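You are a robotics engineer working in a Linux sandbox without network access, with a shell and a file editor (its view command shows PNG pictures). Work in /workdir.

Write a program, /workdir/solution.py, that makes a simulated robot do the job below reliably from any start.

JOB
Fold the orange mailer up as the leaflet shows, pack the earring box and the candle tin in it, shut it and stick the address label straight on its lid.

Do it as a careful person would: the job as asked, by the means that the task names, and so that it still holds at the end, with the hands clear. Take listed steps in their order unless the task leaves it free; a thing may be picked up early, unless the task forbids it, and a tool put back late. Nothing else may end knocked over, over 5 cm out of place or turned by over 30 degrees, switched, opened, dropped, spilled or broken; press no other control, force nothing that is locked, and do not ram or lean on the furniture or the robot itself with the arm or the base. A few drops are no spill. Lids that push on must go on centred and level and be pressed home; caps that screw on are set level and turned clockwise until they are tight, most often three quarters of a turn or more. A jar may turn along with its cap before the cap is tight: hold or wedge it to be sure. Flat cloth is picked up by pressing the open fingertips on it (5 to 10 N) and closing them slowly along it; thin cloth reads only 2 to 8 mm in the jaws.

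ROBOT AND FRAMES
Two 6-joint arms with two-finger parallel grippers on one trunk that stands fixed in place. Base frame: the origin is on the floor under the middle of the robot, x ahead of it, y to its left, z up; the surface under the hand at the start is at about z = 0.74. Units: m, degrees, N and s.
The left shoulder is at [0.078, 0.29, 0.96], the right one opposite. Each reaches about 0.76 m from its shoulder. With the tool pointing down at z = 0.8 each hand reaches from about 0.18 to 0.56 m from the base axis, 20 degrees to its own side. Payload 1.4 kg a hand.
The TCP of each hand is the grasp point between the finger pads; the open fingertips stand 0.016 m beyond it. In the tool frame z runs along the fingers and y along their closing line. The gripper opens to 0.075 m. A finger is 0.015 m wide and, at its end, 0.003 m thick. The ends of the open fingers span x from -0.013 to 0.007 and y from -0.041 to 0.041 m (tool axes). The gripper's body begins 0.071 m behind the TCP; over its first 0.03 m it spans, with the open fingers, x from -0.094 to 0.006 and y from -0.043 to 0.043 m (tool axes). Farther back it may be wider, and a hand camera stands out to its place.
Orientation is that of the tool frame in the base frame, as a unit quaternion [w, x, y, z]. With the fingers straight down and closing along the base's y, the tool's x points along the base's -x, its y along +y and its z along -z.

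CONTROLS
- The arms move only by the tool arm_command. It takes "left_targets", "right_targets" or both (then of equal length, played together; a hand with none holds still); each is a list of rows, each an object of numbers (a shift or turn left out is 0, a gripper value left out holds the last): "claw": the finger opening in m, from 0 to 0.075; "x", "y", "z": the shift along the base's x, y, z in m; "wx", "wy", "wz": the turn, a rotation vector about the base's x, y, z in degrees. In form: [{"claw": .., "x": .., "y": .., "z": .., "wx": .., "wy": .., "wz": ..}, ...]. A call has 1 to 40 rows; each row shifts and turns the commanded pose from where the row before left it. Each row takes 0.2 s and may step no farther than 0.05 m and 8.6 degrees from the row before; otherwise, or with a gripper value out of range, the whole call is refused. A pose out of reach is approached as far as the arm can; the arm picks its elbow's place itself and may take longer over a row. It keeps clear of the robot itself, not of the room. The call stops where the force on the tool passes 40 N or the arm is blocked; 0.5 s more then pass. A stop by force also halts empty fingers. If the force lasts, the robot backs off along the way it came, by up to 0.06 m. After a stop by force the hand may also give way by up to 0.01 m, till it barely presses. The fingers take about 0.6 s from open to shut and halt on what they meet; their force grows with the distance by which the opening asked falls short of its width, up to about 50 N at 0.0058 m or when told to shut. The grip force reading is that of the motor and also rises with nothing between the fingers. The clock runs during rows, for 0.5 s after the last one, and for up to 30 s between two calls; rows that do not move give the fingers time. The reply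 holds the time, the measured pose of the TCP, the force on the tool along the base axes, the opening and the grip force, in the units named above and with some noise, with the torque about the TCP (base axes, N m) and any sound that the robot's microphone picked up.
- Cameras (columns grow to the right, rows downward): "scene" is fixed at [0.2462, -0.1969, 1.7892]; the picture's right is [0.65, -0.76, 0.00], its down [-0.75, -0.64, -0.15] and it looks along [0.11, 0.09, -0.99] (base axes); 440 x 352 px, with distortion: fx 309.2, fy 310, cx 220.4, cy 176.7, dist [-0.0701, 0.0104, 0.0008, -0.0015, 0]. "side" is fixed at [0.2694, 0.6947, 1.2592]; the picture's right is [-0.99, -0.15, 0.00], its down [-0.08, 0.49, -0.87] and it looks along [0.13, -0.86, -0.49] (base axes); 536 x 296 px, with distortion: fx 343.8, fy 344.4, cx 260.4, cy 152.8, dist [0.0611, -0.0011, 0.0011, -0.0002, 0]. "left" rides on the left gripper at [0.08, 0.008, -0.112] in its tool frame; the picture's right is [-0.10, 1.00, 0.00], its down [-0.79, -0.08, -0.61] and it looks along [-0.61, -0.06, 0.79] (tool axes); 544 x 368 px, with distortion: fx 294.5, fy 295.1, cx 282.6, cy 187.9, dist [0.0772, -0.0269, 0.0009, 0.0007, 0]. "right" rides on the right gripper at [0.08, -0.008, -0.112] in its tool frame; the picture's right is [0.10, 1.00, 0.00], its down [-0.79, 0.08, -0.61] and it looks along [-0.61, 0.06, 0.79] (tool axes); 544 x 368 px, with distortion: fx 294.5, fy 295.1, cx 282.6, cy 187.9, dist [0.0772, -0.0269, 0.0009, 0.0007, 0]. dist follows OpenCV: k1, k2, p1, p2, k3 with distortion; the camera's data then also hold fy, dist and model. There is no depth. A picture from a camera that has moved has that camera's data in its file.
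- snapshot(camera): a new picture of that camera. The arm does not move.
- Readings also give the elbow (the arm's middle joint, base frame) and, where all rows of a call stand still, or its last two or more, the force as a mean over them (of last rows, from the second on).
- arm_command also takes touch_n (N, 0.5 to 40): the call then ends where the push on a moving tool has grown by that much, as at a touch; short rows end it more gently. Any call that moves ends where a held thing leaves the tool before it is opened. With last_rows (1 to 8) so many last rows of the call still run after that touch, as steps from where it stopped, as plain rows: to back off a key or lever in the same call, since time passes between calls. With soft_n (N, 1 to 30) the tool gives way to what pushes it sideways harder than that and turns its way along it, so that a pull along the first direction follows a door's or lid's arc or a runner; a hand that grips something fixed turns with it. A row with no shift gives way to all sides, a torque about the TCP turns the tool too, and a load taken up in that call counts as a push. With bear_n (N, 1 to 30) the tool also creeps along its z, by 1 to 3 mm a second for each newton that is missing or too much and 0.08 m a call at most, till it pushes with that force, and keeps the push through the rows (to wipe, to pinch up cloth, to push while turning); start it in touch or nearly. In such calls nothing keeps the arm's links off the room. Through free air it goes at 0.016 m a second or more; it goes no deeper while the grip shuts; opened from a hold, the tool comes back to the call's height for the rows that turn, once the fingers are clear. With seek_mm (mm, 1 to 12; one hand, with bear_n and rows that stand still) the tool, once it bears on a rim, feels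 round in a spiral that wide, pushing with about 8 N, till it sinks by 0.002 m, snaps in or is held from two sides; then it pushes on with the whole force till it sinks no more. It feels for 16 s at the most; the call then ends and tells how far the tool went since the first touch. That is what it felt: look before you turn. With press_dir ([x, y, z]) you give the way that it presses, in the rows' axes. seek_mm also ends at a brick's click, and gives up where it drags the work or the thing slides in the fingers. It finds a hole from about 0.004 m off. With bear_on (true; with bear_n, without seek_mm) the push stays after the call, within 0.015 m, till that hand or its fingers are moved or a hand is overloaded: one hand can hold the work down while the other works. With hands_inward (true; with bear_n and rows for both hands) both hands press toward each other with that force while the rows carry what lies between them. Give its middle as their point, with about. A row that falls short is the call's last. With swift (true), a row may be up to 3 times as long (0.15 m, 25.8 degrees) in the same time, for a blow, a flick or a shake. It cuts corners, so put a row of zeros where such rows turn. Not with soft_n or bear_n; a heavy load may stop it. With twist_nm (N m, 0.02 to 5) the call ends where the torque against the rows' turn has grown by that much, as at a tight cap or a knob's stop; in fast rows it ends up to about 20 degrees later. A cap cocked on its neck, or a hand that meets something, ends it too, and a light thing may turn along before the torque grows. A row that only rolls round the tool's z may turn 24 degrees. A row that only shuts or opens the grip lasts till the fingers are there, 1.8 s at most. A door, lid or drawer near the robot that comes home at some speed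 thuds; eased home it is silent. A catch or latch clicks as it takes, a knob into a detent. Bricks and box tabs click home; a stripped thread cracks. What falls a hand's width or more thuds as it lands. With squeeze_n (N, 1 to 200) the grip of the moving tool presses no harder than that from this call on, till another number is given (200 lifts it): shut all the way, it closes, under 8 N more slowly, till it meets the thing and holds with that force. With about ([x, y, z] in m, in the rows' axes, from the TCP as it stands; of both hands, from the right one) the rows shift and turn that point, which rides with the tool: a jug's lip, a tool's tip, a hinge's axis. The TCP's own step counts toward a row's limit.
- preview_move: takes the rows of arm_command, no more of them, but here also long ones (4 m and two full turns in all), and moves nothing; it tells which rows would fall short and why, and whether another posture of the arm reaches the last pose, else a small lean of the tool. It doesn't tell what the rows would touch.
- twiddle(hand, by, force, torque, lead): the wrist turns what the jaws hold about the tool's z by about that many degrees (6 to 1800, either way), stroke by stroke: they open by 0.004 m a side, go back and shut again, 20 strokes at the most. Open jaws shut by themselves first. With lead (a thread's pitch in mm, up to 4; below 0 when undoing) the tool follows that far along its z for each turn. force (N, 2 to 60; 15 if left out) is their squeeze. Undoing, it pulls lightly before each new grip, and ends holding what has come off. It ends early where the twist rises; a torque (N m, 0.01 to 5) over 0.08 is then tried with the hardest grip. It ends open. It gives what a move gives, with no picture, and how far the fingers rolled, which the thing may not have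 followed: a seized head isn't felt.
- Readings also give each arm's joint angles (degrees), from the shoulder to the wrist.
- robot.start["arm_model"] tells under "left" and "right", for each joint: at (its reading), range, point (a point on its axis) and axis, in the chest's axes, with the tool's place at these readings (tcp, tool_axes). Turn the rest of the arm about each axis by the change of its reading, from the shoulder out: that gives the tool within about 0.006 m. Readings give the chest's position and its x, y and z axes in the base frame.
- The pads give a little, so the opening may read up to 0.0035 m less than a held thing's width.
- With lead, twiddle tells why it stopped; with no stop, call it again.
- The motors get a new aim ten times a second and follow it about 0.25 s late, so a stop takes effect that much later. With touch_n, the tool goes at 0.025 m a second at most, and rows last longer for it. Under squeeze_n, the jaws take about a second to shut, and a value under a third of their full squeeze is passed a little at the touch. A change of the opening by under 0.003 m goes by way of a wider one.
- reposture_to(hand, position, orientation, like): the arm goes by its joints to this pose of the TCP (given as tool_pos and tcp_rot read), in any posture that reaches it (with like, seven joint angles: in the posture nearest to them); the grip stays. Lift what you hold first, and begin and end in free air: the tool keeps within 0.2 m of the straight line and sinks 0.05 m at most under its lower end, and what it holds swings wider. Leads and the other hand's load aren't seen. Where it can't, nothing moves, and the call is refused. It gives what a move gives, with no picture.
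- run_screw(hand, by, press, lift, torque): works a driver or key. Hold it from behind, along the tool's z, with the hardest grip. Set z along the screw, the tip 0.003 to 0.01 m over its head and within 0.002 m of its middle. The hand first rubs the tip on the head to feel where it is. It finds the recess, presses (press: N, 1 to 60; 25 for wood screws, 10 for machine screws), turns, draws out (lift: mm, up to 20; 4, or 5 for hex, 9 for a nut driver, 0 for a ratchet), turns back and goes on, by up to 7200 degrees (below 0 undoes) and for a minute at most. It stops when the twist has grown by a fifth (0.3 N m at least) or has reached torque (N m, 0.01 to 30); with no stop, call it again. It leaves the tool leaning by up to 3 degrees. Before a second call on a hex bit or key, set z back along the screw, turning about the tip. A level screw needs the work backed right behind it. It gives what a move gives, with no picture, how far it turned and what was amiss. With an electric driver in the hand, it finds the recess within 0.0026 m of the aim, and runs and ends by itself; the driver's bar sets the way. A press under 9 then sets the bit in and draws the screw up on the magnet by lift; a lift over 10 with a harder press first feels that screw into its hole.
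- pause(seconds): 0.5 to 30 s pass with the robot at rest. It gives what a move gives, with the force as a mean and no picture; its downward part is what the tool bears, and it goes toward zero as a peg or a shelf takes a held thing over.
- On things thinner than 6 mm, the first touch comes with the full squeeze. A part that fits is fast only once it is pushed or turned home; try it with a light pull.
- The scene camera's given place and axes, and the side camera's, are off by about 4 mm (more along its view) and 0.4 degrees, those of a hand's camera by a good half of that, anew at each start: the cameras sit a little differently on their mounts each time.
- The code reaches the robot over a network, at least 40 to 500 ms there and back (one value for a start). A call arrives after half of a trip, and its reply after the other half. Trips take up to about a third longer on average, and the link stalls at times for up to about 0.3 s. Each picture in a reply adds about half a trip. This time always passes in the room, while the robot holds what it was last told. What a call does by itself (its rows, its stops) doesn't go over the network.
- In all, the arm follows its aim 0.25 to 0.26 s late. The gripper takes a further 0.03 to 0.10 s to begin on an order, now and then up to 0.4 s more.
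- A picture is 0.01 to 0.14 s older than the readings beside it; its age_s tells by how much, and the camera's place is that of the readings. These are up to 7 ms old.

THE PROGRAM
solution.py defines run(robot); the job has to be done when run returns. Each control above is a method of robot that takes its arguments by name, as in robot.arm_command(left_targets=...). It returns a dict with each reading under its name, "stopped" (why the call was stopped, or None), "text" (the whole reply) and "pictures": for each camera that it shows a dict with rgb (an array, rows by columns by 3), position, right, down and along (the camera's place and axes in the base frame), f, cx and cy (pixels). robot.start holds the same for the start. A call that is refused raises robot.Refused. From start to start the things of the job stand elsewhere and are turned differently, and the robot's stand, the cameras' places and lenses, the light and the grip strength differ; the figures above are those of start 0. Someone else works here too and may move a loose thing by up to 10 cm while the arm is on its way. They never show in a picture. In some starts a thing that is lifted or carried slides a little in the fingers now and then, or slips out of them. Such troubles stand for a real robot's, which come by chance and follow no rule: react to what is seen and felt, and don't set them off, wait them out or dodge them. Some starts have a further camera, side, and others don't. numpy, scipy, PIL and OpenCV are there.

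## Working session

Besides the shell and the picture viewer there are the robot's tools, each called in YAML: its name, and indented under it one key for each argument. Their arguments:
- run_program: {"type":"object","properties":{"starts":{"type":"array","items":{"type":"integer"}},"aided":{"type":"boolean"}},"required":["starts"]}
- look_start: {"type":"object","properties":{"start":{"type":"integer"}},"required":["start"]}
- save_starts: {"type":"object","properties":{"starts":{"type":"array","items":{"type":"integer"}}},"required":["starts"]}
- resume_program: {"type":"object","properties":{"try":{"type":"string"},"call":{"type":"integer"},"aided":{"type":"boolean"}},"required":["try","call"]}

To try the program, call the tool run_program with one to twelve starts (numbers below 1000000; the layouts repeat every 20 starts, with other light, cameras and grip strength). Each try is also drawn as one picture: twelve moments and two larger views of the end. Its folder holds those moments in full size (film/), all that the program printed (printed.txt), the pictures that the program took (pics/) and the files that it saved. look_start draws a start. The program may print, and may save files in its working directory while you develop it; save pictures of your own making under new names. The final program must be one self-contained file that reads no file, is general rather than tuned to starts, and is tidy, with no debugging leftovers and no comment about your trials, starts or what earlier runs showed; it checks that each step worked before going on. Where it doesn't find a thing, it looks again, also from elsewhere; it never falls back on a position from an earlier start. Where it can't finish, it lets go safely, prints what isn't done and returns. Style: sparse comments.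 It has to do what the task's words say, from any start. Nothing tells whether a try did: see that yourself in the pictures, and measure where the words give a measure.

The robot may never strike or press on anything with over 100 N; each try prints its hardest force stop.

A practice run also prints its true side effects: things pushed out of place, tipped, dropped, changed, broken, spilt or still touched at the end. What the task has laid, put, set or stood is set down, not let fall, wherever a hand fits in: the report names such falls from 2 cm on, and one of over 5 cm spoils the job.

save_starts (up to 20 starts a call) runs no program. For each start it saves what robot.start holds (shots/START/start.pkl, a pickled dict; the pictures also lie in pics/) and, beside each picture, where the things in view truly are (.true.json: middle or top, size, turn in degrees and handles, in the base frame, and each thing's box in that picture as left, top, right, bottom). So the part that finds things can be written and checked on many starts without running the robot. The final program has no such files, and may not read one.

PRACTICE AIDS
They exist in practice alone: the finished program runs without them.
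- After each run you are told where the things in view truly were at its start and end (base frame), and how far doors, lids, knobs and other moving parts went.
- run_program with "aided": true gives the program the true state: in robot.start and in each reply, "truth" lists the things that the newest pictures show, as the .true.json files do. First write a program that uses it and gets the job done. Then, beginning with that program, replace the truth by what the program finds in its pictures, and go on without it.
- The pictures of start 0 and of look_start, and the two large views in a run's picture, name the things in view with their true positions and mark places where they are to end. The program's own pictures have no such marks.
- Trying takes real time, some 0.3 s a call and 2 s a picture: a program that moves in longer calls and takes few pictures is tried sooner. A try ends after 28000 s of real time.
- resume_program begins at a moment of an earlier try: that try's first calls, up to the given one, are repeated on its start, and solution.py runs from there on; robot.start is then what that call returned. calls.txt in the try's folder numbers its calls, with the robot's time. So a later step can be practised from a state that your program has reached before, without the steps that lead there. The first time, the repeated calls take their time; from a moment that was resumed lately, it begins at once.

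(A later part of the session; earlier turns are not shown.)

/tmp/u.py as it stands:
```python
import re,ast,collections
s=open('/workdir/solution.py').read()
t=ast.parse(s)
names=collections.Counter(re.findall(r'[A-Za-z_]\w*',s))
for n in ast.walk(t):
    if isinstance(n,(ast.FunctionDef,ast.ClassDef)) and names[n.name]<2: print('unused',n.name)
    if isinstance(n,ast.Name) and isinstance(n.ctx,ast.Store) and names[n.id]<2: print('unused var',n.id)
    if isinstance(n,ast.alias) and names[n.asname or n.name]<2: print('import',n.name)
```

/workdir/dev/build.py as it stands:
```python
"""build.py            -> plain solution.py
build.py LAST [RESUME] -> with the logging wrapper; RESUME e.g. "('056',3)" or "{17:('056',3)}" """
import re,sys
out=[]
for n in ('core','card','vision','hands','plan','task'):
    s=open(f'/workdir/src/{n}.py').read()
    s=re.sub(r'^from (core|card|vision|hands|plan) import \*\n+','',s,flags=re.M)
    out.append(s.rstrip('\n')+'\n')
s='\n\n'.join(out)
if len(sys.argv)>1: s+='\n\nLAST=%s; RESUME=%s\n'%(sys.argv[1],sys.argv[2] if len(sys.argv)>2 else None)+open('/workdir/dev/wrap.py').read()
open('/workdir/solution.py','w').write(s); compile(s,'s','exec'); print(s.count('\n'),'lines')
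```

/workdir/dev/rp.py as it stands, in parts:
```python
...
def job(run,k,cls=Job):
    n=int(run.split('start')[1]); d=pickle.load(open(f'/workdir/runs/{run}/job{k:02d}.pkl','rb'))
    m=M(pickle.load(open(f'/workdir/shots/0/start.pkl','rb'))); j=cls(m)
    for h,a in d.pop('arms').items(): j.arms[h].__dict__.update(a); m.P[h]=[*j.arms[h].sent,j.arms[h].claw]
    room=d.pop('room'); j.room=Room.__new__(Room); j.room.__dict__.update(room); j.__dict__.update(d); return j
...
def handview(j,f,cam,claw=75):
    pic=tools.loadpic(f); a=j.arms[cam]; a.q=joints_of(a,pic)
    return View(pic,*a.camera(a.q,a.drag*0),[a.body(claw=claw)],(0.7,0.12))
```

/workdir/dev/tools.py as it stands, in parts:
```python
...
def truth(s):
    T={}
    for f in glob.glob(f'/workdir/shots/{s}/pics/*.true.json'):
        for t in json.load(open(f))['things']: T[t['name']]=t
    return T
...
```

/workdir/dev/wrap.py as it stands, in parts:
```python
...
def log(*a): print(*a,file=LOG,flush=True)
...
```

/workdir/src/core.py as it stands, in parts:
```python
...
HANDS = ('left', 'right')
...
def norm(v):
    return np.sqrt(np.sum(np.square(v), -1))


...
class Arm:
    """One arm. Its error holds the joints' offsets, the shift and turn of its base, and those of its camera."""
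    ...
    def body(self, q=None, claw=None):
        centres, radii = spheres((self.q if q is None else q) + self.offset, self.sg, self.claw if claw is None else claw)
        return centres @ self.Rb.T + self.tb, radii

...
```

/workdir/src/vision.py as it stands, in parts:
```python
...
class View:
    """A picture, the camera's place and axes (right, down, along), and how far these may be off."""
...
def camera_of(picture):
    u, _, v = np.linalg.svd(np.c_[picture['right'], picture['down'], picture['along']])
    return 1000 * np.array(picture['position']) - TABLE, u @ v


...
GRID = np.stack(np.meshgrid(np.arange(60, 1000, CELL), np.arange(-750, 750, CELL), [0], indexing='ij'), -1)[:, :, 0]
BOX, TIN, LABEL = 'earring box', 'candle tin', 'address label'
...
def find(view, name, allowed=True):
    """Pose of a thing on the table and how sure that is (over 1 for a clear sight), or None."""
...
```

```bash
cd /workdir
cat > /tmp/k.py <<'E'
import sys,glob; sys.path[:0]=['/workdir/dev']
from rp import *
for n in range(20):
    d=pickle.load(open(f'/workdir/shots/{n}/start.pkl','rb')); pic=d['pictures']['scene']; T=tools.truth(n)[LABEL]
    v=View(pic,*camera_of(pic),[Arm(h,d).body() for h in HANDS],(1,1)); c=np.array(T['centre'][:2])*1000
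    f=find(v,LABEL,norm(GRID[...,:2]-c)<80); print(n,f and (np.round(f[0]-[*c,T['yaw']]),round(f[1],2)),end='; ')
print()
j=job('086_start1014',17)
for f in sorted(glob.glob('/workdir/runs/085_start1014/pics/*_right.png'),key=lambda f:int(f.split('/')[-1].split('_')[0])):
    if 570<int(f.split('/')[-1].split('_')[0])<625:
        v=handview(j,f,'right'); r=find(v,LABEL,norm(GRID[...,:2]-(583,-211))<80); print(f.split('/')[-1],r)
E
(OMP_NUM_THREADS=1 python /tmp/k.py > /tmp/m1 2>&1;  OMP_NUM_THREADS=1 python dev/mock.py 5 6 7 >> /tmp/m1 2>&1) & OMP_NUM_THREADS=1 python dev/mock.py 8 10 13 16 > /tmp/m2 2>&1; wait; cat /tmp/m1 /tmp/m2; python /tmp/u.py; awk 'length>130{print FILENAME": "FNR": "length}' src/*.py
```

```text
0 (array([-2., 11., -0.]), np.float32(1.46)); 1 None; 2 (array([  1., -12.,   0.]), np.float32(1.46)); 3 None; 4 (array([16.,  2., -1.]), np.float32(1.45)); 5 (array([6., 1., 0.]), np.float32(0.62)); 6 (array([-4.,  2., -0.]), np.float32(1.45)); 7 (array([8., 2., 1.]), np.float32(1.23)); 8 (array([  8., -12.,  85.]), np.float32(0.75)); 9 (array([-1., -1., -0.]), np.float32(1.46)); 10 (array([-6., -2.,  0.]), np.float32(1.43)); 11 (array([2., 3., 0.]), np.float32(1.38)); 12 (array([ 3., -6., -1.]), np.float32(1.46)); 13 (array([12., -1., -0.]), np.float32(1.47)); 14 (array([-2., -4.,  0.]), np.float32(1.47)); 15 None; 16 (array([-16.,  16.,  -2.]), np.float32(0.8)); 17 (array([-5., -8.,  0.]), np.float32(1.45)); 18 (array([ 9.,  4., -0.]), np.float32(1.46)); 19 None; 
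575_right.png None
578_right.png (array([ 586.8, -211.5,  -73.7]), np.float32(0.96526754))
582_right.png None
585_right.png (array([ 586.2, -208.4,  -73.5]), np.float32(1.1833336))
590_right.png None
593_right.png (array([ 586.5, -211.5,  -73.5]), np.float32(1.0027248))
597_right.png None
600_right.png (array([ 586.2, -208.4,  -73.8]), np.float32(1.1663624))
605_right.png None
608_right.png (array([ 586.8, -211.5,  -73.5]), np.float32(0.9989939))
612_right.png None
615_right.png (array([ 586.2, -208.4,  -73.5]), np.float32(1.1701441))
620_right.png None
623_right.png (array([ 586.6, -211.8,  -73.7]), np.float32(0.9954088))
5 front 171 ps30 30 30 s24 s25 s28 s30 30 30 27 p27 ps30 30 s30 s18 18 27  V1 (48, -1, -8)>(48, -8)  | t 873 calls 367 pics 125 cpu 18 bad 0
6 front 207 pps30 30 30 s25 s24 s26 23 30 30 25 p25 ps30 30 s30 s19 19 30  V1 (48, 1, -8)>(48, -8)  | t 869 calls 368 pics 122 cpu 19 bad 0
7 front 219 pps26 30 26 s24 24 15 26 30 30 30 p30 p21 29 25 s19 19 30  V1 (48, 1, 0)>(48, 0)  | t 819 calls 332 pics 106 cpu 16 bad 0
8 front 261 pps30 30 30 s24 24 28 26 30 30 30 p30 p21 29 25 s18 18 29  V1 (48, -1, 0)>(48, 0)  | t 820 calls 335 pics 106 cpu 16 bad 0
10 front 258 pps30 30 30 ps11 s26 s14 p19 28 30 22 p22 ps30 30 s27 s19 19 19  V1 (48, 1, -32)>(48, -32)  | t 914 calls 388 pics 123 cpu 22 bad 0
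13 front 273 ps30 30 30 s24 25 s28 s30 30 30 30 p30 p15 30 30 s18 18 29  V1 (48, -1, 0)>(48, 0)  | t 824 calls 340 pics 113 cpu 18 bad 0
16 front 168 ss17 21 17 s19 s24 s11 s30 30 30 28 p28 ps30 30 s30 s18 18 20  V1 (48, -1, -16)>(48, -16)  | t 883 calls 364 pics 129 cpu 23 bad 0
unused run
```

```bash
cd /workdir && python dev/build.py && cp solution.py keep/solution_091.py && rm -rf keep/src_091 && cp -r src keep/src_091 && grep -c "log(" solution.py
```

```text
2392 lines
3
```

run_program:
  starts: [1020,1021,1022,1023,1024,1025,1026,1027,1028,1029]

```text
start 1020: the program ran to its end; ended at 1143 s after 640 calls; force stops 0; side effects: none; picture: runs/091_start1020/film.png
truly, at the start (base frame, m): orange mailer middle [0.478, -0.007, 0.741], turned -167.0 degrees; earring box middle [0.396, 0.225, 0.748], turned 75.0 degrees; orange mailer inside top [0.479, -0.011, 0.743], turned -167.0 degrees; candle tin middle [0.5, 0.194, 0.748], turned -84.0 degrees; address label middle [0.456, -0.447, 0.815], turned -67.0 degrees; orange mailer right front ear middle [0.36, 0.046, 0.741], turned to -0.0 degrees (shut 90.0, open 0.0); orange mailer front wall middle [0.46, 0.071, 0.741], turned to 0.0 degrees (shut 90.0, open 0.0); orange mailer right outer wall middle [0.369, -0.033, 0.742], turned to 0.0 degrees (shut 90.0, open 0.0); orange mailer right wall top middle [0.337, -0.041, 0.742], turned to 0.0 degrees (shut 90.0, open 0.0); orange mailer right inner wall middle [0.307, -0.048, 0.742], turned to 0.0 degrees (shut 90.0, open 0.0); orange mailer right back ear middle [0.397, -0.108, 0.741], turned to 0.0 degrees (shut 90.0, open 0.0); orange mailer left front ear middle [0.559, 0.094, 0.741], turned to -0.0 degrees (shut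 90.0, open 0.0); orange mailer back wall middle [0.497, -0.086, 0.741], turned to -0.0 degrees (shut 90.0, open 0.0); orange mailer right lid wing middle [0.425, -0.184, 0.741], turned to 0.0 degrees (shut 90.0, open 0.0); orange mailer left outer wall middle [0.588, 0.019, 0.741], turned to -0.0 degrees (shut 90.0, open 0.0); chimney middle [0.359, 0.405, 0.76], turned -90.0 degrees
truly, at the end (base frame, m): orange mailer middle [0.383, 0.021, 0.741], turned -50.0 degrees; earring box middle [0.397, -0.009, 0.751], turned 40.0 degrees; orange mailer inside top [0.386, 0.023, 0.743], turned -50.0 degrees; candle tin middle [0.363, 0.038, 0.751], turned 6.0 degrees; address label middle [0.397, 0.015, 0.799], turned -49.0 degrees; orange mailer left wall top middle [0.332, 0.082, 0.799], turned to 93.4 degrees (shut 90.0, open 0.0); orange mailer left outer wall middle [0.33, 0.085, 0.771], turned to 89.5 degrees (shut 90.0, open 0.0); orange mailer left front ear middle [0.309, 0.064, 0.77], turned to 89.4 degrees (shut 90.0, open 0.0); orange mailer left inner wall middle [0.334, 0.08, 0.771], turned to 85.8 degrees (shut 90.0, open 0.0); orange mailer left lid wing middle [0.341, 0.073, 0.777], turned to 103.0 degrees (shut 90.0, open 0.0); orange mailer left back ear middle [0.354, 0.1, 0.769], turned to 89.5 degrees (shut 90.0, open 0.0); chimney middle [0.359, 0.405, 0.76], turned -90.0 degrees; orange mailer lid middle [0.383, 0.021, 0.797], turned to 91.3 degrees (shut 90.0, open 0.0); orange mailer front wall middle [0.343, -0.013, 0.77], turned to 88.8 degrees (shut 90.0, open 0.0); orange mailer tuck flap middle [0.345, -0.011, 0.769], turned to 88.2 degrees (shut 90.0, open 0.0); orange mailer right front ear middle [0.411, -0.06, 0.77], turned to 89.4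 degrees (shut 90.0, open 0.0)
truly, parts that move: orange mailer right front ear turns from 90 (shut) to 0 (open) degrees: -0 at the start, -0 to 163 on the way, 89.4 at the end; orange mailer front wall turns from 90 (shut) to 0 (open) degrees: 0 at the start, 0 to 105.6 on the way, 88.8 at the end; orange mailer right outer wall turns from 90 (shut) to 0 (open) degrees: 0 at the start, -0.3 to 90.4 on the way, 89.5 at the end; orange mailer right wall top turns from 90 (shut) to 0 (open) degrees: 0 at the start, 0 to 94.4 on the way, 93.7 at the end; orange mailer right inner wall turns from 90 (shut) to 0 (open) degrees: 0 at the start, 0 to 106 on the way, 85.6 at the end; orange mailer right back ear turns from 90 (shut) to 0 (open) degrees: 0 at the start, -1.1 to 152.3 on the way, 89.5 at the end; orange mailer left front ear turns from 90 (shut) to 0 (open) degrees: -0 at the start, -0 to 161.6 on the way, 89.4 at the end; orange mailer back wall turns from 90 (shut) to 0 (open) degrees: -0 at the start, -0 to 138.3 on the way, 91.3 at the end
Done.

start 1021: the program ran to its end; ended at 1132 s after 659 calls; force stops 0; side effects: none; picture: runs/091_start1021/film.png
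truly, at the start (base frame, m): orange mailer middle [0.514, 0.015, 0.741], turned 38.0 degrees; earring box middle [0.492, 0.439, 0.748], turned -172.0 degrees; orange mailer inside top [0.512, 0.019, 0.743], turned 38.0 degrees; candle tin middle [0.51, 0.315, 0.748], turned 132.0 degrees; address label middle [0.574, -0.257, 0.815], turned -78.0 degrees; orange mailer tuck flap middle [0.371, 0.201, 0.741], turned to -0.0 degrees (shut 90.0, open 0.0); orange mailer lid middle [0.417, 0.142, 0.741], turned to -0.0 degrees (shut 90.0, open 0.0); orange mailer left inner wall middle [0.375, -0.092, 0.741], turned to -0.0 degrees (shut 90.0, open 0.0); orange mailer left lid wing middle [0.343, 0.085, 0.741], turned to 0.0 degrees (shut 90.0, open 0.0); orange mailer left wall top middle [0.4, -0.073, 0.741], turned to -0.0 degrees (shut 90.0, open 0.0); orange mailer left back ear middle [0.385, 0.016, 0.741], turned to 0.0 degrees (shut 90.0, open 0.0); orange mailer right lid wing middle [0.491, 0.199, 0.741], turned to 0.0 degrees (shut 90.0, open 0.0); orange mailer left outer wall middle [0.425, -0.053, 0.741], turned to -0.0 degrees (shut 90.0, open 0.0); orange mailer back wall middle [0.465, 0.079, 0.741], turned to -0.0 degrees (shut 90.0, open 0.0); orange mailer right back ear middle [0.547, 0.14, 0.741], turned to 0.0 degrees (shut 90.0, open 0.0); orange mailer left front ear middle [0.482, -0.11, 0.741], turned to -0.0 degrees (shut 90.0, open 0.0)
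truly, at the end (base frame, m): orange mailer middle [0.447, 0.042, 0.741], turned -80.0 degrees; earring box middle [0.451, 0.011, 0.751], turned -168.0 degrees; orange mailer inside top [0.451, 0.043, 0.743], turned -80.0 degrees; candle tin middle [0.436, 0.068, 0.751], turned 143.0 degrees; address label middle [0.455, 0.032, 0.799], turned -80.0 degrees; orange mailer left front ear middle [0.404, 0.116, 0.77], turned to 89.4 degrees (shut 90.0, open 0.0); orange mailer left wall top middle [0.433, 0.121, 0.799], turned to 93.2 degrees (shut 90.0, open 0.0); orange mailer left outer wall middle [0.433, 0.124, 0.771], turned to 89.5 degrees (shut 90.0, open 0.0); orange mailer left inner wall middle [0.434, 0.117, 0.771], turned to 86.1 degrees (shut 90.0, open 0.0); orange mailer left lid wing middle [0.436, 0.11, 0.776], turned to 98.2 degrees (shut 90.0, open 0.0); orange mailer front wall middle [0.395, 0.033, 0.77], turned to 88.9 degrees (shut 90.0, open 0.0); orange mailer tuck flap middle [0.399, 0.034, 0.769], turned to 88.2 degrees (shut 90.0, open 0.0); orange mailer left back ear middle [0.461, 0.126, 0.769], turned to 89.5 degrees (shut 90.0, open 0.0); orange mailer lid middle [0.447, 0.042, 0.797], turned to 91.4 degrees (shut 90.0, open 0.0); orange mailer right front ear middle [0.431, -0.042, 0.77], turned to 89.4 degrees (shut 90.0, open 0.0); orange mailer right wall top middle [0.46, -0.037, 0.799], turned to 93.1 degrees (shut 90.0, open 0.0)
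truly, parts that move: orange mailer tuck flap turns from 90 (shut) to 0 (open) degrees: -0 at the start, -0.2 to 119.7 on the way, 88.2 at the end; orange mailer lid turns from 90 (shut) to 0 (open) degrees: -0 at the start, -10.6 to 93.5 on the way, 91.4 at the end; orange mailer left inner wall turns from 90 (shut) to 0 (open) degrees: -0 at the start, -0 to 108.3 on the way, 86.1 at the end; orange mailer left lid wing turns from 90 (shut) to 0 (open) degrees: 0 at the start, -1.4 to 164.3 on the way, 98.2 at the end; orange mailer left wall top turns from 90 (shut) to 0 (open) degrees: -0 at the start, -0 to 98.2 on the way, 93.2 at the end; orange mailer left back ear turns from 90 (shut) to 0 (open) degrees: 0 at the start, -1.1 to 154 on the way, 89.5 at the end; orange mailer right lid wing turns from 90 (shut) to 0 (open) degrees: 0 at the start, 0 to 172 on the way, 103.1 at the end; orange mailer left outer wall turns from 90 (shut) to 0 (open) degrees: -0 at the start, -0 to 90.4 on the way, 89.5 at the end
Done.

start 1022: the program ran to its end; ended at 1111 s after 612 calls; force stops 0; side effects: none; picture: runs/091_start1022/film.png
truly, at the start (base frame, m): orange mailer middle [0.384, 0.085, 0.741], turned -102.0 degrees; earring box middle [0.327, 0.313, 0.748], turned -176.0 degrees; orange mailer inside top [0.388, 0.084, 0.743], turned -102.0 degrees; candle tin middle [0.391, 0.391, 0.748], turned 168.0 degrees; address label middle [0.556, -0.298, 0.815], turned -92.0 degrees; orange mailer right front ear middle [0.285, 0.001, 0.741], turned to -0.0 degrees (shut 90.0, open 0.0); orange mailer right wall top middle [0.353, -0.057, 0.741], turned to -0.0 degrees (shut 90.0, open 0.0); orange mailer right outer wall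 middle [0.36, -0.025, 0.741], turned to -0.0 degrees (shut 90.0, open 0.0); orange mailer right inner wall middle [0.347, -0.088, 0.741], turned to -0.0 degrees (shut 90.0, open 0.0); orange mailer left inner wall middle [0.422, 0.257, 0.741], turned to -0.0 degrees (shut 90.0, open 0.0); orange mailer left wall top middle [0.415, 0.226, 0.741], turned to -0.0 degrees (shut 90.0, open 0.0); orange mailer left front ear middle [0.329, 0.201, 0.741], turned to -0.0 degrees (shut 90.0, open 0.0); orange mailer left outer wall middle [0.408, 0.195, 0.741], turned to -0.0 degrees (shut 90.0, open 0.0); orange mailer front wall middle [0.306, 0.102, 0.741], turned to 0.0 degrees (shut 90.0, open 0.0); orange mailer right back ear middle [0.44, -0.032, 0.741], turned to 0.0 degrees (shut 90.0, open 0.0); orange mailer left back ear middle [0.483, 0.168, 0.741], turned to 0.0 degrees (shut 90.0, open 0.0)
truly, at the end (base frame, m): orange mailer middle [0.405, 0.024, 0.741], turned -60.0 degrees; earring box middle [0.416, -0.003, 0.751], turned -150.0 degrees; orange mailer inside top [0.408, 0.026, 0.743], turned -60.0 degrees; candle tin middle [0.384, 0.044, 0.751], turned -176.0 degrees; address label middle [0.41, 0.01, 0.799], turned -60.0 degrees; orange mailer left wall top middle [0.364, 0.093, 0.799], turned to 93.2 degrees (shut 90.0, open 0.0); orange mailer left front ear middle [0.339, 0.078, 0.77], turned to 89.4 degrees (shut 90.0, open 0.0); orange mailer left outer wall middle [0.363, 0.096, 0.771], turned to 89.5 degrees (shut 90.0, open 0.0); orange mailer left inner wall middle [0.366, 0.09, 0.771], turned to 86.0 degrees (shut 90.0, open 0.0); orange mailer left lid wing middle [0.37, 0.084, 0.776], turned to 96.7 degrees (shut 90.0, open 0.0); orange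 mailer left back ear middle [0.389, 0.107, 0.769], turned to 89.5 degrees (shut 90.0, open 0.0); orange mailer front wall middle [0.36, -0.003, 0.77], turned to 88.7 degrees (shut 90.0, open 0.0); orange mailer tuck flap middle [0.362, -0.001, 0.769], turned to 88.2 degrees (shut 90.0, open 0.0); orange mailer lid middle [0.405, 0.024, 0.797], turned to 91.3 degrees (shut 90.0, open 0.0); orange mailer right front ear middle [0.42, -0.06, 0.77], turned to 89.4 degrees (shut 90.0, open 0.0); orange mailer right wall top middle [0.445, -0.046, 0.799], turned to 93.2 degrees (shut 90.0, open 0.0)
truly, parts that move: orange mailer right front ear turns from 90 (shut) to 0 (open) degrees: -0 at the start, -0 to 162.2 on the way, 89.4 at the end; orange mailer right wall top turns from 90 (shut) to 0 (open) degrees: -0 at the start, -0 to 94.9 on the way, 93.2 at the end; orange mailer right outer wall turns from 90 (shut) to 0 (open) degrees: -0 at the start, -0.2 to 90.5 on the way, 89.5 at the end; orange mailer right inner wall turns from 90 (shut) to 0 (open) degrees: -0 at the start, -0 to 111.6 on the way, 86.1 at the end; orange mailer left inner wall turns from 90 (shut) to 0 (open) degrees: -0 at the start, -0 to 103.1 on the way, 86 at the end; orange mailer left wall top turns from 90 (shut) to 0 (open) degrees: -0 at the start, -0 to 98.5 on the way, 93.2 at the end; orange mailer left front ear turns from 90 (shut) to 0 (open) degrees: -0 at the start, -0 to 161.6 on the way, 89.4 at the end; orange mailer left outer wall turns from 90 (shut) to 0 (open) degrees: -0 at the start, -0.2 to 90.5 on the way, 89.5 at the end
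Done.

start 1023: the program ran to its end; ended at 1318 s after 648 calls; force stops 0; side effects: none; picture: runs/091_start1023/film.png
truly, at the start (base frame, m): orange mailer middle [0.395, -0.127, 0.741], turned 54.0 degrees; earring box middle [0.526, 0.298, 0.748], turned 3.0 degrees; orange mailer inside top [0.392, -0.125, 0.743], turned 54.0 degrees; candle tin middle [0.352, 0.142, 0.748], turned -50.0 degrees; address label middle [0.501, -0.37, 0.815], turned -57.0 degrees; orange mailer left outer wall middle [0.328, -0.218, 0.741], turned to -0.0 degrees (shut 90.0, open 0.0); orange mailer left front ear middle [0.398, -0.257, 0.741], turned to -0.0 degrees (shut 90.0, open 0.0); orange mailer front wall middle [0.46, -0.175, 0.741], turned to 0.0 degrees (shut 90.0, open 0.0); orange mailer left wall top middle [0.309, -0.244, 0.741], turned to -0.0 degrees (shut 90.0, open 0.0); chimney middle [0.409, 0.455, 0.76], turned -90.0 degrees; orange mailer left back ear middle [0.271, -0.163, 0.741], turned to 0.0 degrees (shut 90.0, open 0.0); chimney middle [0.409, 0.505, 0.76], turned -90.0 degrees; orange mailer back wall middle [0.33, -0.08, 0.741], turned to -0.0 degrees (shut 90.0, open 0.0); orange mailer left inner wall middle [0.291, -0.269, 0.741], turned to 0.0 degrees (shut 90.0, open 0.0); roof bat middle [0.467, 0.475, 0.775], turned -90.0 degrees; gravestone middle [0.409, 0.57, 0.766], turned -90.0 degrees
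truly, at the end (base frame, m): orange mailer middle [0.388, -0.082, 0.741], turned -60.0 degrees; earring box middle [0.4, -0.112, 0.751], turned 29.0 degrees; orange mailer inside top [0.392, -0.08, 0.743], turned -60.0 degrees; candle tin middle [0.368, -0.059, 0.751], turned 4.0 degrees; address label middle [0.401, -0.092, 0.799], turned -60.0 degrees; orange mailer front wall middle [0.343, -0.108, 0.77], turned to 88.8 degrees (shut 90.0, open 0.0); orange mailer tuck flap middle [0.346, -0.106, 0.769], turned to 88.2 degrees (shut 90.0, open 0.0); orange mailer right front ear middle [0.402, -0.166, 0.77], turned to 89.4 degrees (shut 90.0, open 0.0); orange mailer lid middle [0.388, -0.082, 0.797], turned to 91.3 degrees (shut 90.0, open 0.0); orange mailer right wall top middle [0.428, -0.152, 0.799], turned to 92.6 degrees (shut 90.0, open 0.0); orange mailer left front ear middle [0.323, -0.027, 0.77], turned to 89.4 degrees (shut 90.0, open 0.0); orange mailer left wall top middle [0.348, -0.012, 0.799], turned to 92.9 degrees (shut 90.0, open 0.0); orange mailer right lid wing middle [0.422, -0.14, 0.777], turned to 103.1 degrees (shut 90.0, open 0.0); orange mailer right inner wall middle [0.426, -0.149, 0.771], turned to 86.6 degrees (shut 90.0, open 0.0); orange mailer left lid wing middle [0.355, -0.022, 0.776], turned to 99.0 degrees (shut 90.0, open 0.0); orange mailer right outer wall middle [0.429, -0.155, 0.771], turned to 89.5 degrees (shut 90.0, open 0.0)
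truly, parts that move: orange mailer left outer wall turns from 90 (shut) to 0 (open) degrees: -0 at the start, -0.2 to 90.4 on the way, 89.5 at the end; orange mailer left front ear turns from 90 (shut) to 0 (open) degrees: -0 at the start, -0 to 159.6 on the way, 89.4 at the end; orange mailer front wall turns from 90 (shut) to 0 (open) degrees: 0 at the start, 0 to 104.9 on the way, 88.8 at the end; orange mailer left wall top turns from 90 (shut) to 0 (open) degrees: -0 at the start, -0 to 98.3 on the way, 92.9 at the end; orange mailer left back ear turns from 90 (shut) to 0 (open) degrees: 0 at the start, -0.7 to 150 on the way, 89.5 at the end; orange mailer back wall turns from 90 (shut) to 0 (open) degrees: -0 at the start, -0 to 138.3 on the way, 91.3 at the end; orange mailer left inner wall turns from 90 (shut) to 0 (open) degrees: 0 at the start, 0 to 106.1 on the way, 86.4 at the end; orange mailer right outer wall turns from 90 (shut) to 0 (open) degrees: -0 at the start, -0.3 to 90.5 on the way, 89.5 at the end
Done.

start 1024: the program ran to its end; ended at 1349 s after 662 calls; force stops 0; side effects: none; picture: runs/091_start1024/film.png
truly, at the start (base frame, m): orange mailer middle [0.487, -0.067, 0.741], turned -65.0 degrees; earring box middle [0.509, 0.159, 0.748], turned -143.0 degrees; orange mailer inside top [0.491, -0.065, 0.743], turned -65.0 degrees; candle tin middle [0.5, 0.27, 0.748], turned -48.0 degrees; address label middle [0.563, -0.369, 0.815], turned -68.0 degrees; orange mailer right front ear middle [0.46, -0.193, 0.741], turned to -0.0 degrees (shut 90.0, open 0.0); orange mailer front wall middle [0.415, -0.101, 0.741], turned to 0.0 degrees (shut 90.0, open 0.0); orange mailer left front ear middle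 [0.372, -0.008, 0.741], turned to -0.0 degrees (shut 90.0, open 0.0); orange mailer right outer wall middle [0.535, -0.168, 0.741], turned to -0.0 degrees (shut 90.0, open 0.0); orange mailer right wall top middle [0.549, -0.198, 0.741], turned to -0.0 degrees (shut 90.0, open 0.0); orange mailer right inner wall middle [0.563, -0.226, 0.741], turned to -0.0 degrees (shut 90.0, open 0.0); chimney middle [0.459, 0.455, 0.76], turned -90.0 degrees; chimney middle [0.459, 0.505, 0.76], turned -90.0 degrees; gravestone middle [0.459, 0.57, 0.766], turned -90.0 degrees; orange mailer left outer wall middle [0.439, 0.035, 0.741], turned to -0.0 degrees (shut 90.0, open 0.0); roof bat middle [0.517, 0.475, 0.775], turned -90.0 degrees
truly, at the end (base frame, m): orange mailer middle [0.417, 0.023, 0.741], turned -80.0 degrees; earring box middle [0.418, -0.005, 0.751], turned -171.0 degrees; orange mailer inside top [0.421, 0.024, 0.743], turned -80.0 degrees; candle tin middle [0.406, 0.053, 0.751], turned -32.0 degrees; address label middle [0.426, 0.01, 0.799], turned -80.0 degrees; orange mailer left front ear middle [0.374, 0.097, 0.77], turned to 89.4 degrees (shut 90.0, open 0.0); orange mailer left wall top middle [0.403, 0.102, 0.799], turned to 92.2 degrees (shut 90.0, open 0.0); orange mailer left outer wall middle [0.403, 0.105, 0.771], turned to 89.5 degrees (shut 90.0, open 0.0); orange mailer left inner wall middle [0.404, 0.098, 0.771], turned to 87.1 degrees (shut 90.0, open 0.0); orange mailer left lid wing middle [0.406, 0.091, 0.776], turned to 98.8 degrees (shut 90.0, open 0.0); orange mailer right front ear middle [0.402, -0.061, 0.77], turned to 89.4 degrees (shut 90.0, open 0.0); orange mailer right wall top middle [0.431, -0.056, 0.799], turned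 to 92.0 degrees (shut 90.0, open 0.0); orange mailer left back ear middle [0.431, 0.107, 0.769], turned to 89.5 degrees (shut 90.0, open 0.0); orange mailer front wall middle [0.366, 0.014, 0.77], turned to 88.8 degrees (shut 90.0, open 0.0); orange mailer tuck flap middle [0.369, 0.015, 0.769], turned to 88.2 degrees (shut 90.0, open 0.0); orange mailer right outer wall middle [0.432, -0.059, 0.771], turned to 89.5 degrees (shut 90.0, open 0.0)
truly, parts that move: orange mailer right front ear turns from 90 (shut) to 0 (open) degrees: -0 at the start, -0 to 162.6 on the way, 89.4 at the end; orange mailer front wall turns from 90 (shut) to 0 (open) degrees: 0 at the start, 0 to 105.9 on the way, 88.8 at the end; orange mailer left front ear turns from 90 (shut) to 0 (open) degrees: -0 at the start, -0 to 161.6 on the way, 89.4 at the end; orange mailer right outer wall turns from 90 (shut) to 0 (open) degrees: -0 at the start, -0.2 to 90.5 on the way, 89.5 at the end; orange mailer right wall top turns from 90 (shut) to 0 (open) degrees: -0 at the start, -0.2 to 94.3 on the way, 92 at the end; orange mailer right inner wall turns from 90 (shut) to 0 (open) degrees: -0 at the start, -0 to 108.8 on the way, 87.3 at the end; orange mailer left outer wall turns from 90 (shut) to 0 (open) degrees: -0 at the start, -0.2 to 90.5 on the way, 89.5 at the end; orange mailer right back ear turns from 90 (shut) to 0 (open) degrees: 0 at the start, -4.2 to 157.4 on the way, 89.5 at the end
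Done.

start 1025: the program ran to its end; ended at 1136 s after 643 calls; force stops 0; side effects: none; picture: runs/091_start1025/film.png
truly, at the start (base frame, m): orange mailer middle [0.326, -0.079, 0.741], turned -56.0 degrees; earring box middle [0.432, 0.186, 0.748], turned 62.0 degrees; orange mailer inside top [0.329, -0.076, 0.743], turned -56.0 degrees; candle tin middle [0.411, 0.35, 0.748], turned 77.0 degrees; address label middle [0.332, -0.368, 0.815], turned -114.0 degrees; orange mailer front wall middle [0.26, -0.124, 0.741], turned to 0.0 degrees (shut 90.0, open 0.0); orange mailer left back ear middle [0.334, 0.051, 0.741], turned to 0.0 degrees (shut 90.0, open 0.0); orange mailer right front ear middle [0.318, -0.208, 0.741], turned to -0.0 degrees (shut 90.0, open 0.0); orange mailer right outer wall middle [0.389, -0.172, 0.741], turned to -0.0 degrees (shut 90.0, open 0.0); orange mailer left inner wall middle [0.227, 0.067, 0.741], turned to -0.0 degrees (shut 90.0, open 0.0); orange mailer left wall top middle [0.244, 0.041, 0.741], turned to -0.0 degrees (shut 90.0, open 0.0); orange mailer left lid wing middle [0.406, 0.088, 0.741], turned to 0.0 degrees (shut 90.0, open 0.0); orange mailer left outer wall middle [0.263, 0.014, 0.741], turned to -0.0 degrees (shut 90.0, open 0.0); orange mailer right wall top middle [0.407, -0.198, 0.741], turned to -0.0 degrees (shut 90.0, open 0.0); orange mailer back wall middle [0.393, -0.033, 0.741], turned to -0.0 degrees (shut 90.0, open 0.0); orange mailer right back ear middle [0.449, -0.119, 0.741], turned to 0.0 degrees (shut 90.0, open 0.0)
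truly, at the end (base frame, m): orange mailer middle [0.423, 0.021, 0.741], turned -71.0 degrees; earring box middle [0.431, -0.007, 0.751], turned 18.0 degrees; orange mailer inside top [0.426, 0.023, 0.743], turned -71.0 degrees; candle tin middle [0.407, 0.048, 0.751], turned 60.0 degrees; address label middle [0.434, 0.009, 0.799], turned -71.0 degrees; orange mailer left wall top middle [0.396, 0.097, 0.799], turned to 93.0 degrees (shut 90.0, open 0.0); orange mailer left front ear middle [0.369, 0.087, 0.77], turned to 89.4 degrees (shut 90.0, open 0.0); label feeder middle [0.374, -0.386, 0.777], turned -114.0 degrees; orange mailer left outer wall middle [0.395, 0.1, 0.771], turned to 89.5 degrees (shut 90.0, open 0.0); orange mailer left inner wall middle [0.398, 0.094, 0.771], turned to 86.3 degrees (shut 90.0, open 0.0); orange mailer left lid wing middle [0.401, 0.086, 0.776], turned to 99.7 degrees (shut 90.0, open 0.0); orange mailer left back ear middle [0.423, 0.106, 0.769], turned to 89.5 degrees (shut 90.0, open 0.0); chimney middle [0.359, 0.455, 0.76], turned -90.0 degrees; orange mailer right front ear middle [0.421, -0.064, 0.77], turned to 89.4 degrees (shut 90.0, open 0.0); orange mailer front wall middle [0.374, 0.004, 0.77], turned to 88.8 degrees (shut 90.0, open 0.0); orange mailer tuck flap middle [0.377, 0.005, 0.769], turned to 88.1 degrees (shut 90.0, open 0.0)
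truly, parts that move: orange mailer front wall turns from 90 (shut) to 0 (open) degrees: 0 at the start, 0 to 105.6 on the way, 88.8 at the end; orange mailer left back ear turns from 90 (shut) to 0 (open) degrees: 0 at the start, -0.9 to 155.5 on the way, 89.5 at the end; orange mailer right front ear turns from 90 (shut) to 0 (open) degrees: -0 at the start, -0 to 161.1 on the way, 89.4 at the end; orange mailer right outer wall turns from 90 (shut) to 0 (open) degrees: -0 at the start, -0.2 to 90.5 on the way, 89.5 at the end; orange mailer left inner wall turns from 90 (shut) to 0 (open) degrees: -0 at the start, -0 to 107.7 on the way, 86.3 at the end; orange mailer left wall top turns from 90 (shut) to 0 (open) degrees: -0 at the start, -0 to 98.2 on the way, 93 at the end; orange mailer left lid wing turns from 90 (shut) to 0 (open) degrees: 0 at the start, -1.4 to 166.7 on the way, 99.7 at the end; orange mailer left outer wall turns from 90 (shut) to 0 (open) degrees: -0 at the start, -0.3 to 90.4 on the way, 89.5 at the end
Done.

start 1026: the program ran to its end; ended at 1100 s after 654 calls; force stops 0; side effects: none; picture: runs/091_start1026/film.png
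truly, at the start (base frame, m): orange mailer middle [0.348, 0.02, 0.741], turned -101.0 degrees; earring box middle [0.346, 0.303, 0.748], turned 72.0 degrees; orange mailer inside top [0.351, 0.019, 0.743], turned -101.0 degrees; candle tin middle [0.461, 0.278, 0.748], turned 61.0 degrees; address label middle [0.534, -0.235, 0.815], turned -52.0 degrees; orange mailer left inner wall middle [0.38, 0.193, 0.741], turned to -0.0 degrees (shut 90.0, open 0.0); orange mailer left wall top middle [0.374, 0.163, 0.741], turned to -0.0 degrees (shut 90.0, open 0.0); orange mailer left front ear middle [0.289, 0.135, 0.741], turned to -0.0 degrees (shut 90.0, open 0.0); orange mailer left outer wall middle [0.368, 0.131, 0.741], turned to -0.0 degrees (shut 90.0, open 0.0); orange mailer right front ear middle [0.251, -0.066, 0.741], turned to -0.0 degrees (shut 90.0, open 0.0); orange mailer right outer wall middle [0.327, -0.09, 0.741], turned to -0.0 degrees (shut 90.0, open 0.0); orange mailer front wall middle [0.269, 0.035, 0.741], turned to 0.0 degrees (shut 90.0, open 0.0); orange mailer right wall top middle [0.321, -0.122, 0.741], turned to -0.0 degrees (shut 90.0, open 0.0); orange mailer right inner wall middle [0.315, -0.153, 0.741], turned to -0.0 degrees (shut 90.0, open 0.0); orange mailer left back ear middle [0.444, 0.106, 0.741], turned to 0.0 degrees (shut 90.0, open 0.0); orange mailer right back ear middle [0.406, -0.095, 0.741], turned to 0.0 degrees (shut 90.0, open 0.0)
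truly, at the end (base frame, m): orange mailer middle [0.406, 0.018, 0.741], turned -60.0 degrees; earring box middle [0.417, -0.013, 0.751], turned 30.0 degrees; orange mailer inside top [0.41, 0.02, 0.743], turned -60.0 degrees; candle tin middle [0.387, 0.039, 0.751], turned 98.0 degrees; address label middle [0.417, 0.007, 0.8], turned -58.0 degrees; orange mailer left wall top middle [0.366, 0.087, 0.799], turned to 92.4 degrees (shut 90.0, open 0.0); orange mailer left front ear middle [0.34, 0.072, 0.77], turned to 89.4 degrees (shut 90.0, open 0.0); orange mailer left outer wall middle [0.364, 0.09, 0.771], turned to 89.5 degrees (shut 90.0, open 0.0); orange mailer left inner wall middle [0.368, 0.083, 0.771], turned to 86.9 degrees (shut 90.0, open 0.0); orange mailer left lid wing middle [0.372, 0.077, 0.776], turned to 98.8 degrees (shut 90.0, open 0.0); orange mailer left back ear middle [0.39, 0.101, 0.769], turned to 89.5 degrees (shut 90.0, open 0.0); orange mailer front wall middle [0.361, -0.009, 0.77], turned to 88.8 degrees (shut 90.0, open 0.0); orange mailer tuck flap middle [0.364, -0.007, 0.769], turned to 88.2 degrees (shut 90.0, open 0.0); orange mailer right front ear middle [0.421, -0.066, 0.77], turned to 89.4 degrees (shut 90.0, open 0.0); orange mailer lid middle [0.407, 0.018, 0.797], turned to 91.4 degrees (shut 90.0, open 0.0); orange mailer right wall top middle [0.447, -0.052, 0.799], turned to 92.4 degrees (shut 90.0, open 0.0)
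truly, parts that move: orange mailer left inner wall turns from 90 (shut) to 0 (open) degrees: -0 at the start, -0 to 108.2 on the way, 86.9 at the end; orange mailer left wall top turns from 90 (shut) to 0 (open) degrees: -0 at the start, -0 to 98.3 on the way, 92.4 at the end; orange mailer left front ear turns from 90 (shut) to 0 (open) degrees: -0 at the start, -0 to 160.9 on the way, 89.4 at the end; orange mailer left outer wall turns from 90 (shut) to 0 (open) degrees: -0 at the start, -0.3 to 90.4 on the way, 89.5 at the end; orange mailer right front ear turns from 90 (shut) to 0 (open) degrees: -0 at the start, -0 to 161.9 on the way, 89.4 at the end; orange mailer right outer wall turns from 90 (shut) to 0 (open) degrees: -0 at the start, -0.2 to 90.5 on the way, 89.5 at the end; orange mailer front wall turns from 90 (shut) to 0 (open) degrees: 0 at the start, 0 to 106.2 on the way, 88.8 at the end; orange mailer right wall top turns from 90 (shut) to 0 (open) degrees: -0 at the start, -0 to 94.4 on the way, 92.4 at the end
Done.

start 1027: the program ran to its end; ended at 1265 s after 638 calls; force stops 0; side effects: none; picture: runs/091_start1027/film.png
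truly, at the start (base frame, m): orange mailer middle [0.339, -0.036, 0.741], turned -99.0 degrees; earring box middle [0.455, 0.224, 0.748], turned 114.0 degrees; orange mailer inside top [0.343, -0.036, 0.743], turned -99.0 degrees; candle tin middle [0.361, 0.219, 0.748], turned 85.0 degrees; address label middle [0.435, -0.358, 0.815], turned -76.0 degrees; orange mailer left front ear middle [0.278, 0.078, 0.741], turned to -0.0 degrees (shut 90.0, open 0.0); orange mailer left wall top middle [0.363, 0.107, 0.741], turned to -0.0 degrees (shut 90.0, open 0.0); orange mailer left inner wall middle [0.368, 0.138, 0.741], turned to -0.0 degrees (shut 90.0, open 0.0); orange mailer left outer wall middle [0.358, 0.075, 0.741], turned to -0.0 degrees (shut 90.0, open 0.0); orange mailer left back ear middle [0.434, 0.052, 0.741], turned to 0.0 degrees (shut 90.0, open 0.0); orange mailer front wall middle [0.26, -0.022, 0.741], turned to 0.0 degrees (shut 90.0, open 0.0); orange mailer right front ear middle [0.245, -0.124, 0.741], turned to -0.0 degrees (shut 90.0, open 0.0); orange mailer right outer wall middle [0.321, -0.147, 0.741], turned to -0.0 degrees (shut 90.0, open 0.0); orange mailer right wall top middle [0.316, -0.178, 0.741], turned to -0.0 degrees (shut 90.0, open 0.0); orange mailer right inner wall middle [0.31, -0.21, 0.741], turned to -0.0 degrees (shut 90.0, open 0.0); orange mailer back wall middle [0.419, -0.049, 0.741], turned to -0.0 degrees (shut 90.0, open 0.0)
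truly, at the end (base frame, m): orange mailer middle [0.402, 0.016, 0.741], turned -70.0 degrees; earring box middle [0.407, -0.012, 0.751], turned -161.0 degrees; orange mailer inside top [0.406, 0.017, 0.743], turned -70.0 degrees; candle tin middle [0.382, 0.041, 0.751], turned 53.0 degrees; address label middle [0.411, 0.008, 0.799], turned -70.0 degrees; orange mailer left wall top middle [0.375, 0.091, 0.799], turned to 93.2 degrees (shut 90.0, open 0.0); orange mailer left front ear middle [0.347, 0.081, 0.77], turned to 89.4 degrees (shut 90.0, open 0.0); orange mailer left outer wall middle [0.374, 0.094, 0.771], turned to 89.5 degrees (shut 90.0, open 0.0); orange mailer left inner wall middle [0.377, 0.088, 0.771], turned to 86.1 degrees (shut 90.0, open 0.0); orange mailer left lid wing middle [0.38, 0.08, 0.776], turned to 100.3 degrees (shut 90.0, open 0.0); orange mailer left back ear middle [0.402, 0.101, 0.769], turned to 89.5 degrees (shut 90.0, open 0.0); orange mailer right front ear middle [0.401, -0.07, 0.77], turned to 89.4 degrees (shut 90.0, open 0.0); orange mailer front wall middle [0.353, -0.002, 0.77], turned to 88.5 degrees (shut 90.0, open 0.0); orange mailer right wall top middle [0.429, -0.06, 0.799], turned to 93.2 degrees (shut 90.0, open 0.0); orange mailer tuck flap middle [0.356, -0.001, 0.769], turned to 88.2 degrees (shut 90.0, open 0.0); orange mailer lid middle [0.403, 0.016, 0.797], turned to 91.3 degrees (shut 90.0, open 0.0)
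truly, parts that move: orange mailer left front ear turns from 90 (shut) to 0 (open) degrees: -0 at the start, -0 to 161.5 on the way, 89.4 at the end; orange mailer left wall top turns from 90 (shut) to 0 (open) degrees: -0 at the start, -0 to 98.3 on the way, 93.2 at the end; orange mailer left inner wall turns from 90 (shut) to 0 (open) degrees: -0 at the start, -0 to 105.9 on the way, 86.1 at the end; orange mailer left outer wall turns from 90 (shut) to 0 (open) degrees: -0 at the start, -0.3 to 90.4 on the way, 89.5 at the end; orange mailer left back ear turns from 90 (shut) to 0 (open) degrees: 0 at the start, 0 to 152.5 on the way, 89.5 at the end; orange mailer front wall turns from 90 (shut) to 0 (open) degrees: 0 at the start, 0 to 105.2 on the way, 88.5 at the end; orange mailer right front ear turns from 90 (shut) to 0 (open) degrees: -0 at the start, -0 to 162.3 on the way, 89.4 at the end; orange mailer right outer wall turns from 90 (shut) to 0 (open) degrees: -0 at the start, -0.3 to 90.4 on the way, 89.5 at the end
Done.

start 1028: the program ran to its end; ended at 1213 s after 611 calls; force stops 0; side effects: none; picture: runs/091_start1028/film.png
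truly, at the start (base frame, m): orange mailer middle [0.375, -0.06, 0.741], turned -86.0 degrees; earring box middle [0.475, 0.165, 0.748], turned 147.0 degrees; orange mailer inside top [0.379, -0.06, 0.743], turned -86.0 degrees; candle tin middle [0.529, 0.257, 0.748], turned 33.0 degrees; address label middle [0.5, -0.362, 0.815], turned -108.0 degrees; orange mailer left inner wall middle [0.362, 0.116, 0.741], turned to -0.0 degrees (shut 90.0, open 0.0); orange mailer left wall top middle [0.364, 0.085, 0.741], turned to -0.0 degrees (shut 90.0, open 0.0); orange mailer left outer wall middle [0.367, 0.052, 0.741], turned to -0.0 degrees (shut 90.0, open 0.0); orange mailer left front ear middle [0.289, 0.037, 0.741], turned to -0.0 degrees (shut 90.0, open 0.0); orange mailer left back ear middle [0.446, 0.048, 0.741], turned to 0.0 degrees (shut 90.0, open 0.0); orange mailer front wall middle [0.295, -0.066, 0.741], turned to 0.0 degrees (shut 90.0, open 0.0); orange mailer right front ear middle [0.303, -0.168, 0.741], turned to -0.0 degrees (shut 90.0, open 0.0); orange mailer back wall middle [0.455, -0.054, 0.741], turned to -0.0 degrees (shut 90.0, open 0.0); orange mailer left lid wing middle [0.527, 0.044, 0.741], turned to 0.0 degrees (shut 90.0, open 0.0); orange mailer right outer wall middle [0.383, -0.172, 0.741], turned to -0.0 degrees (shut 90.0, open 0.0); orange mailer right wall top middle [0.385, -0.204, 0.741], turned to -0.0 degrees (shut 90.0, open 0.0)
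truly, at the end (base frame, m): orange mailer middle [0.448, 0.06, 0.741], turned -86.0 degrees; earring box middle [0.448, 0.027, 0.751], turned -176.0 degrees; orange mailer inside top [0.452, 0.06, 0.743], turned -86.0 degrees; candle tin middle [0.441, 0.085, 0.751], turned 41.0 degrees; address label middle [0.454, 0.048, 0.799], turned -86.0 degrees; orange mailer left front ear middle [0.414, 0.138, 0.77], turned to 89.4 degrees (shut 90.0, open 0.0); orange mailer left wall top middle [0.443, 0.14, 0.799], turned to 93.1 degrees (shut 90.0, open 0.0); orange mailer front wall middle [0.396, 0.057, 0.77], turned to 88.8 degrees (shut 90.0, open 0.0); orange mailer left outer wall middle [0.443, 0.143, 0.771], turned to 89.5 degrees (shut 90.0, open 0.0); orange mailer tuck flap middle [0.4, 0.057, 0.769], turned to 88.1 degrees (shut 90.0, open 0.0); orange mailer left inner wall middle [0.443, 0.136, 0.771], turned to 86.1 degrees (shut 90.0, open 0.0); orange mailer left lid wing middle [0.445, 0.129, 0.776], turned to 97.9 degrees (shut 90.0, open 0.0); orange mailer lid middle [0.449, 0.06, 0.797], turned to 91.5 degrees (shut 90.0, open 0.0); orange mailer left back ear middle [0.471, 0.142, 0.769], turned to 89.5 degrees (shut 90.0, open 0.0); orange mailer right front ear middle [0.424, -0.022, 0.77], turned to 89.4 degrees (shut 90.0, open 0.0); chimney middle [0.409, 0.455, 0.76], turned -90.0 degrees
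truly, parts that move: orange mailer left inner wall turns from 90 (shut) to 0 (open) degrees: -0 at the start, -0 to 109.6 on the way, 86.1 at the end; orange mailer left wall top turns from 90 (shut) to 0 (open) degrees: -0 at the start, -0 to 97.7 on the way, 93.1 at the end; orange mailer left outer wall turns from 90 (shut) to 0 (open) degrees: -0 at the start, -0.3 to 90.4 on the way, 89.5 at the end; orange mailer left front ear turns from 90 (shut) to 0 (open) degrees: -0 at the start, -0 to 163.4 on the way, 89.4 at the end; orange mailer left back ear turns from 90 (shut) to 0 (open) degrees: 0 at the start, -1.1 to 158.4 on the way, 89.5 at the end; orange mailer front wall turns from 90 (shut) to 0 (open) degrees: 0 at the start, 0 to 105.3 on the way, 88.8 at the end; orange mailer right front ear turns from 90 (shut) to 0 (open) degrees: -0 at the start, -0 to 163.2 on the way, 89.4 at the end; orange mailer back wall turns from 90 (shut) to 0 (open) degrees: -0 at the start, -0 to 137.9 on the way, 91.2 at the end
Done.

start 1029: the program ran to its end; ended at 1188 s after 642 calls; force stops 0; side effects: none; picture: runs/091_start1029/film.png
truly, at the start (base frame, m): orange mailer middle [0.498, -0.19, 0.741], turned 43.0 degrees; earring box middle [0.601, 0.15, 0.748], turned -114.0 degrees; orange mailer inside top [0.496, -0.187, 0.743], turned 43.0 degrees; candle tin middle [0.68, 0.036, 0.748], turned 120.0 degrees; address label middle [0.633, -0.391, 0.815], turned -123.0 degrees; orange mailer left inner wall middle [0.37, -0.311, 0.741], turned to -0.0 degrees (shut 90.0, open 0.0); orange mailer left wall top middle [0.393, -0.29, 0.741], turned to -0.0 degrees (shut 90.0, open 0.0); orange mailer left back ear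 middle [0.37, -0.203, 0.741], turned to 0.0 degrees (shut 90.0, open 0.0); orange mailer left outer wall middle [0.416, -0.268, 0.741], turned to -0.0 degrees (shut 90.0, open 0.0); orange mailer left lid wing middle [0.321, -0.138, 0.741], turned to 0.0 degrees (shut 90.0, open 0.0); orange mailer left front ear middle [0.478, -0.318, 0.741], turned to -0.0 degrees (shut 90.0, open 0.0); orange mailer back wall middle [0.443, -0.132, 0.741], turned to -0.0 degrees (shut 90.0, open 0.0); chimney middle [0.509, 0.405, 0.76], turned -90.0 degrees; orange mailer lid middle [0.389, -0.074, 0.741], turned to -0.0 degrees (shut 90.0, open 0.0); chimney middle [0.509, 0.455, 0.76], turned -90.0 degrees; orange mailer front wall middle [0.553, -0.249, 0.741], turned to 0.0 degrees (shut 90.0, open 0.0)
truly, at the end (base frame, m): orange mailer middle [0.442, 0.05, 0.741], turned -78.0 degrees; earring box middle [0.447, 0.02, 0.751], turned 13.0 degrees; orange mailer inside top [0.446, 0.051, 0.743], turned -78.0 degrees; candle tin middle [0.43, 0.077, 0.751], turned 158.0 degrees; address label middle [0.45, 0.041, 0.799], turned -77.0 degrees; orange mailer left front ear middle [0.396, 0.122, 0.77], turned to 89.4 degrees (shut 90.0, open 0.0); orange mailer left wall top middle [0.425, 0.128, 0.799], turned to 92.4 degrees (shut 90.0, open 0.0); orange mailer left outer wall middle [0.424, 0.131, 0.771], turned to 89.5 degrees (shut 90.0, open 0.0); orange mailer left inner wall middle [0.426, 0.125, 0.771], turned to 86.9 degrees (shut 90.0, open 0.0); orange mailer left lid wing middle [0.428, 0.117, 0.776], turned to 100.7 degrees (shut 90.0, open 0.0); orange mailer front wall middle [0.391, 0.039, 0.77], turned to 88.5 degrees (shut 90.0, open 0.0); orange mailer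 tuck flap middle [0.394, 0.039, 0.769], turned to 88.2 degrees (shut 90.0, open 0.0); orange mailer left back ear middle [0.452, 0.134, 0.769], turned to 89.5 degrees (shut 90.0, open 0.0); orange mailer lid middle [0.442, 0.05, 0.797], turned to 91.3 degrees (shut 90.0, open 0.0); orange mailer right front ear middle [0.43, -0.035, 0.77], turned to 89.4 degrees (shut 90.0, open 0.0); orange mailer right wall top middle [0.459, -0.028, 0.799], turned to 92.1 degrees (shut 90.0, open 0.0)
truly, parts that move: orange mailer left inner wall turns from 90 (shut) to 0 (open) degrees: -0 at the start, -0 to 109.3 on the way, 86.9 at the end; orange mailer left wall top turns from 90 (shut) to 0 (open) degrees: -0 at the start, -0 to 98.3 on the way, 92.4 at the end; orange mailer left back ear turns from 90 (shut) to 0 (open) degrees: 0 at the start, -1.1 to 153.8 on the way, 89.5 at the end; orange mailer left outer wall turns from 90 (shut) to 0 (open) degrees: -0 at the start, -0.4 to 90.4 on the way, 89.5 at the end; orange mailer left lid wing turns from 90 (shut) to 0 (open) degrees: 0 at the start, -1.4 to 168.4 on the way, 100.7 at the end; orange mailer left front ear turns from 90 (shut) to 0 (open) degrees: -0 at the start, -0 to 161.8 on the way, 89.4 at the end; orange mailer back wall turns from 90 (shut) to 0 (open) degrees: -0 at the start, -0 to 138.3 on the way, 91.3 at the end; orange mailer lid turns from 90 (shut) to 0 (open) degrees: -0 at the start, -9.5 to 94.9 on the way, 91.3 at the end
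Done.
```

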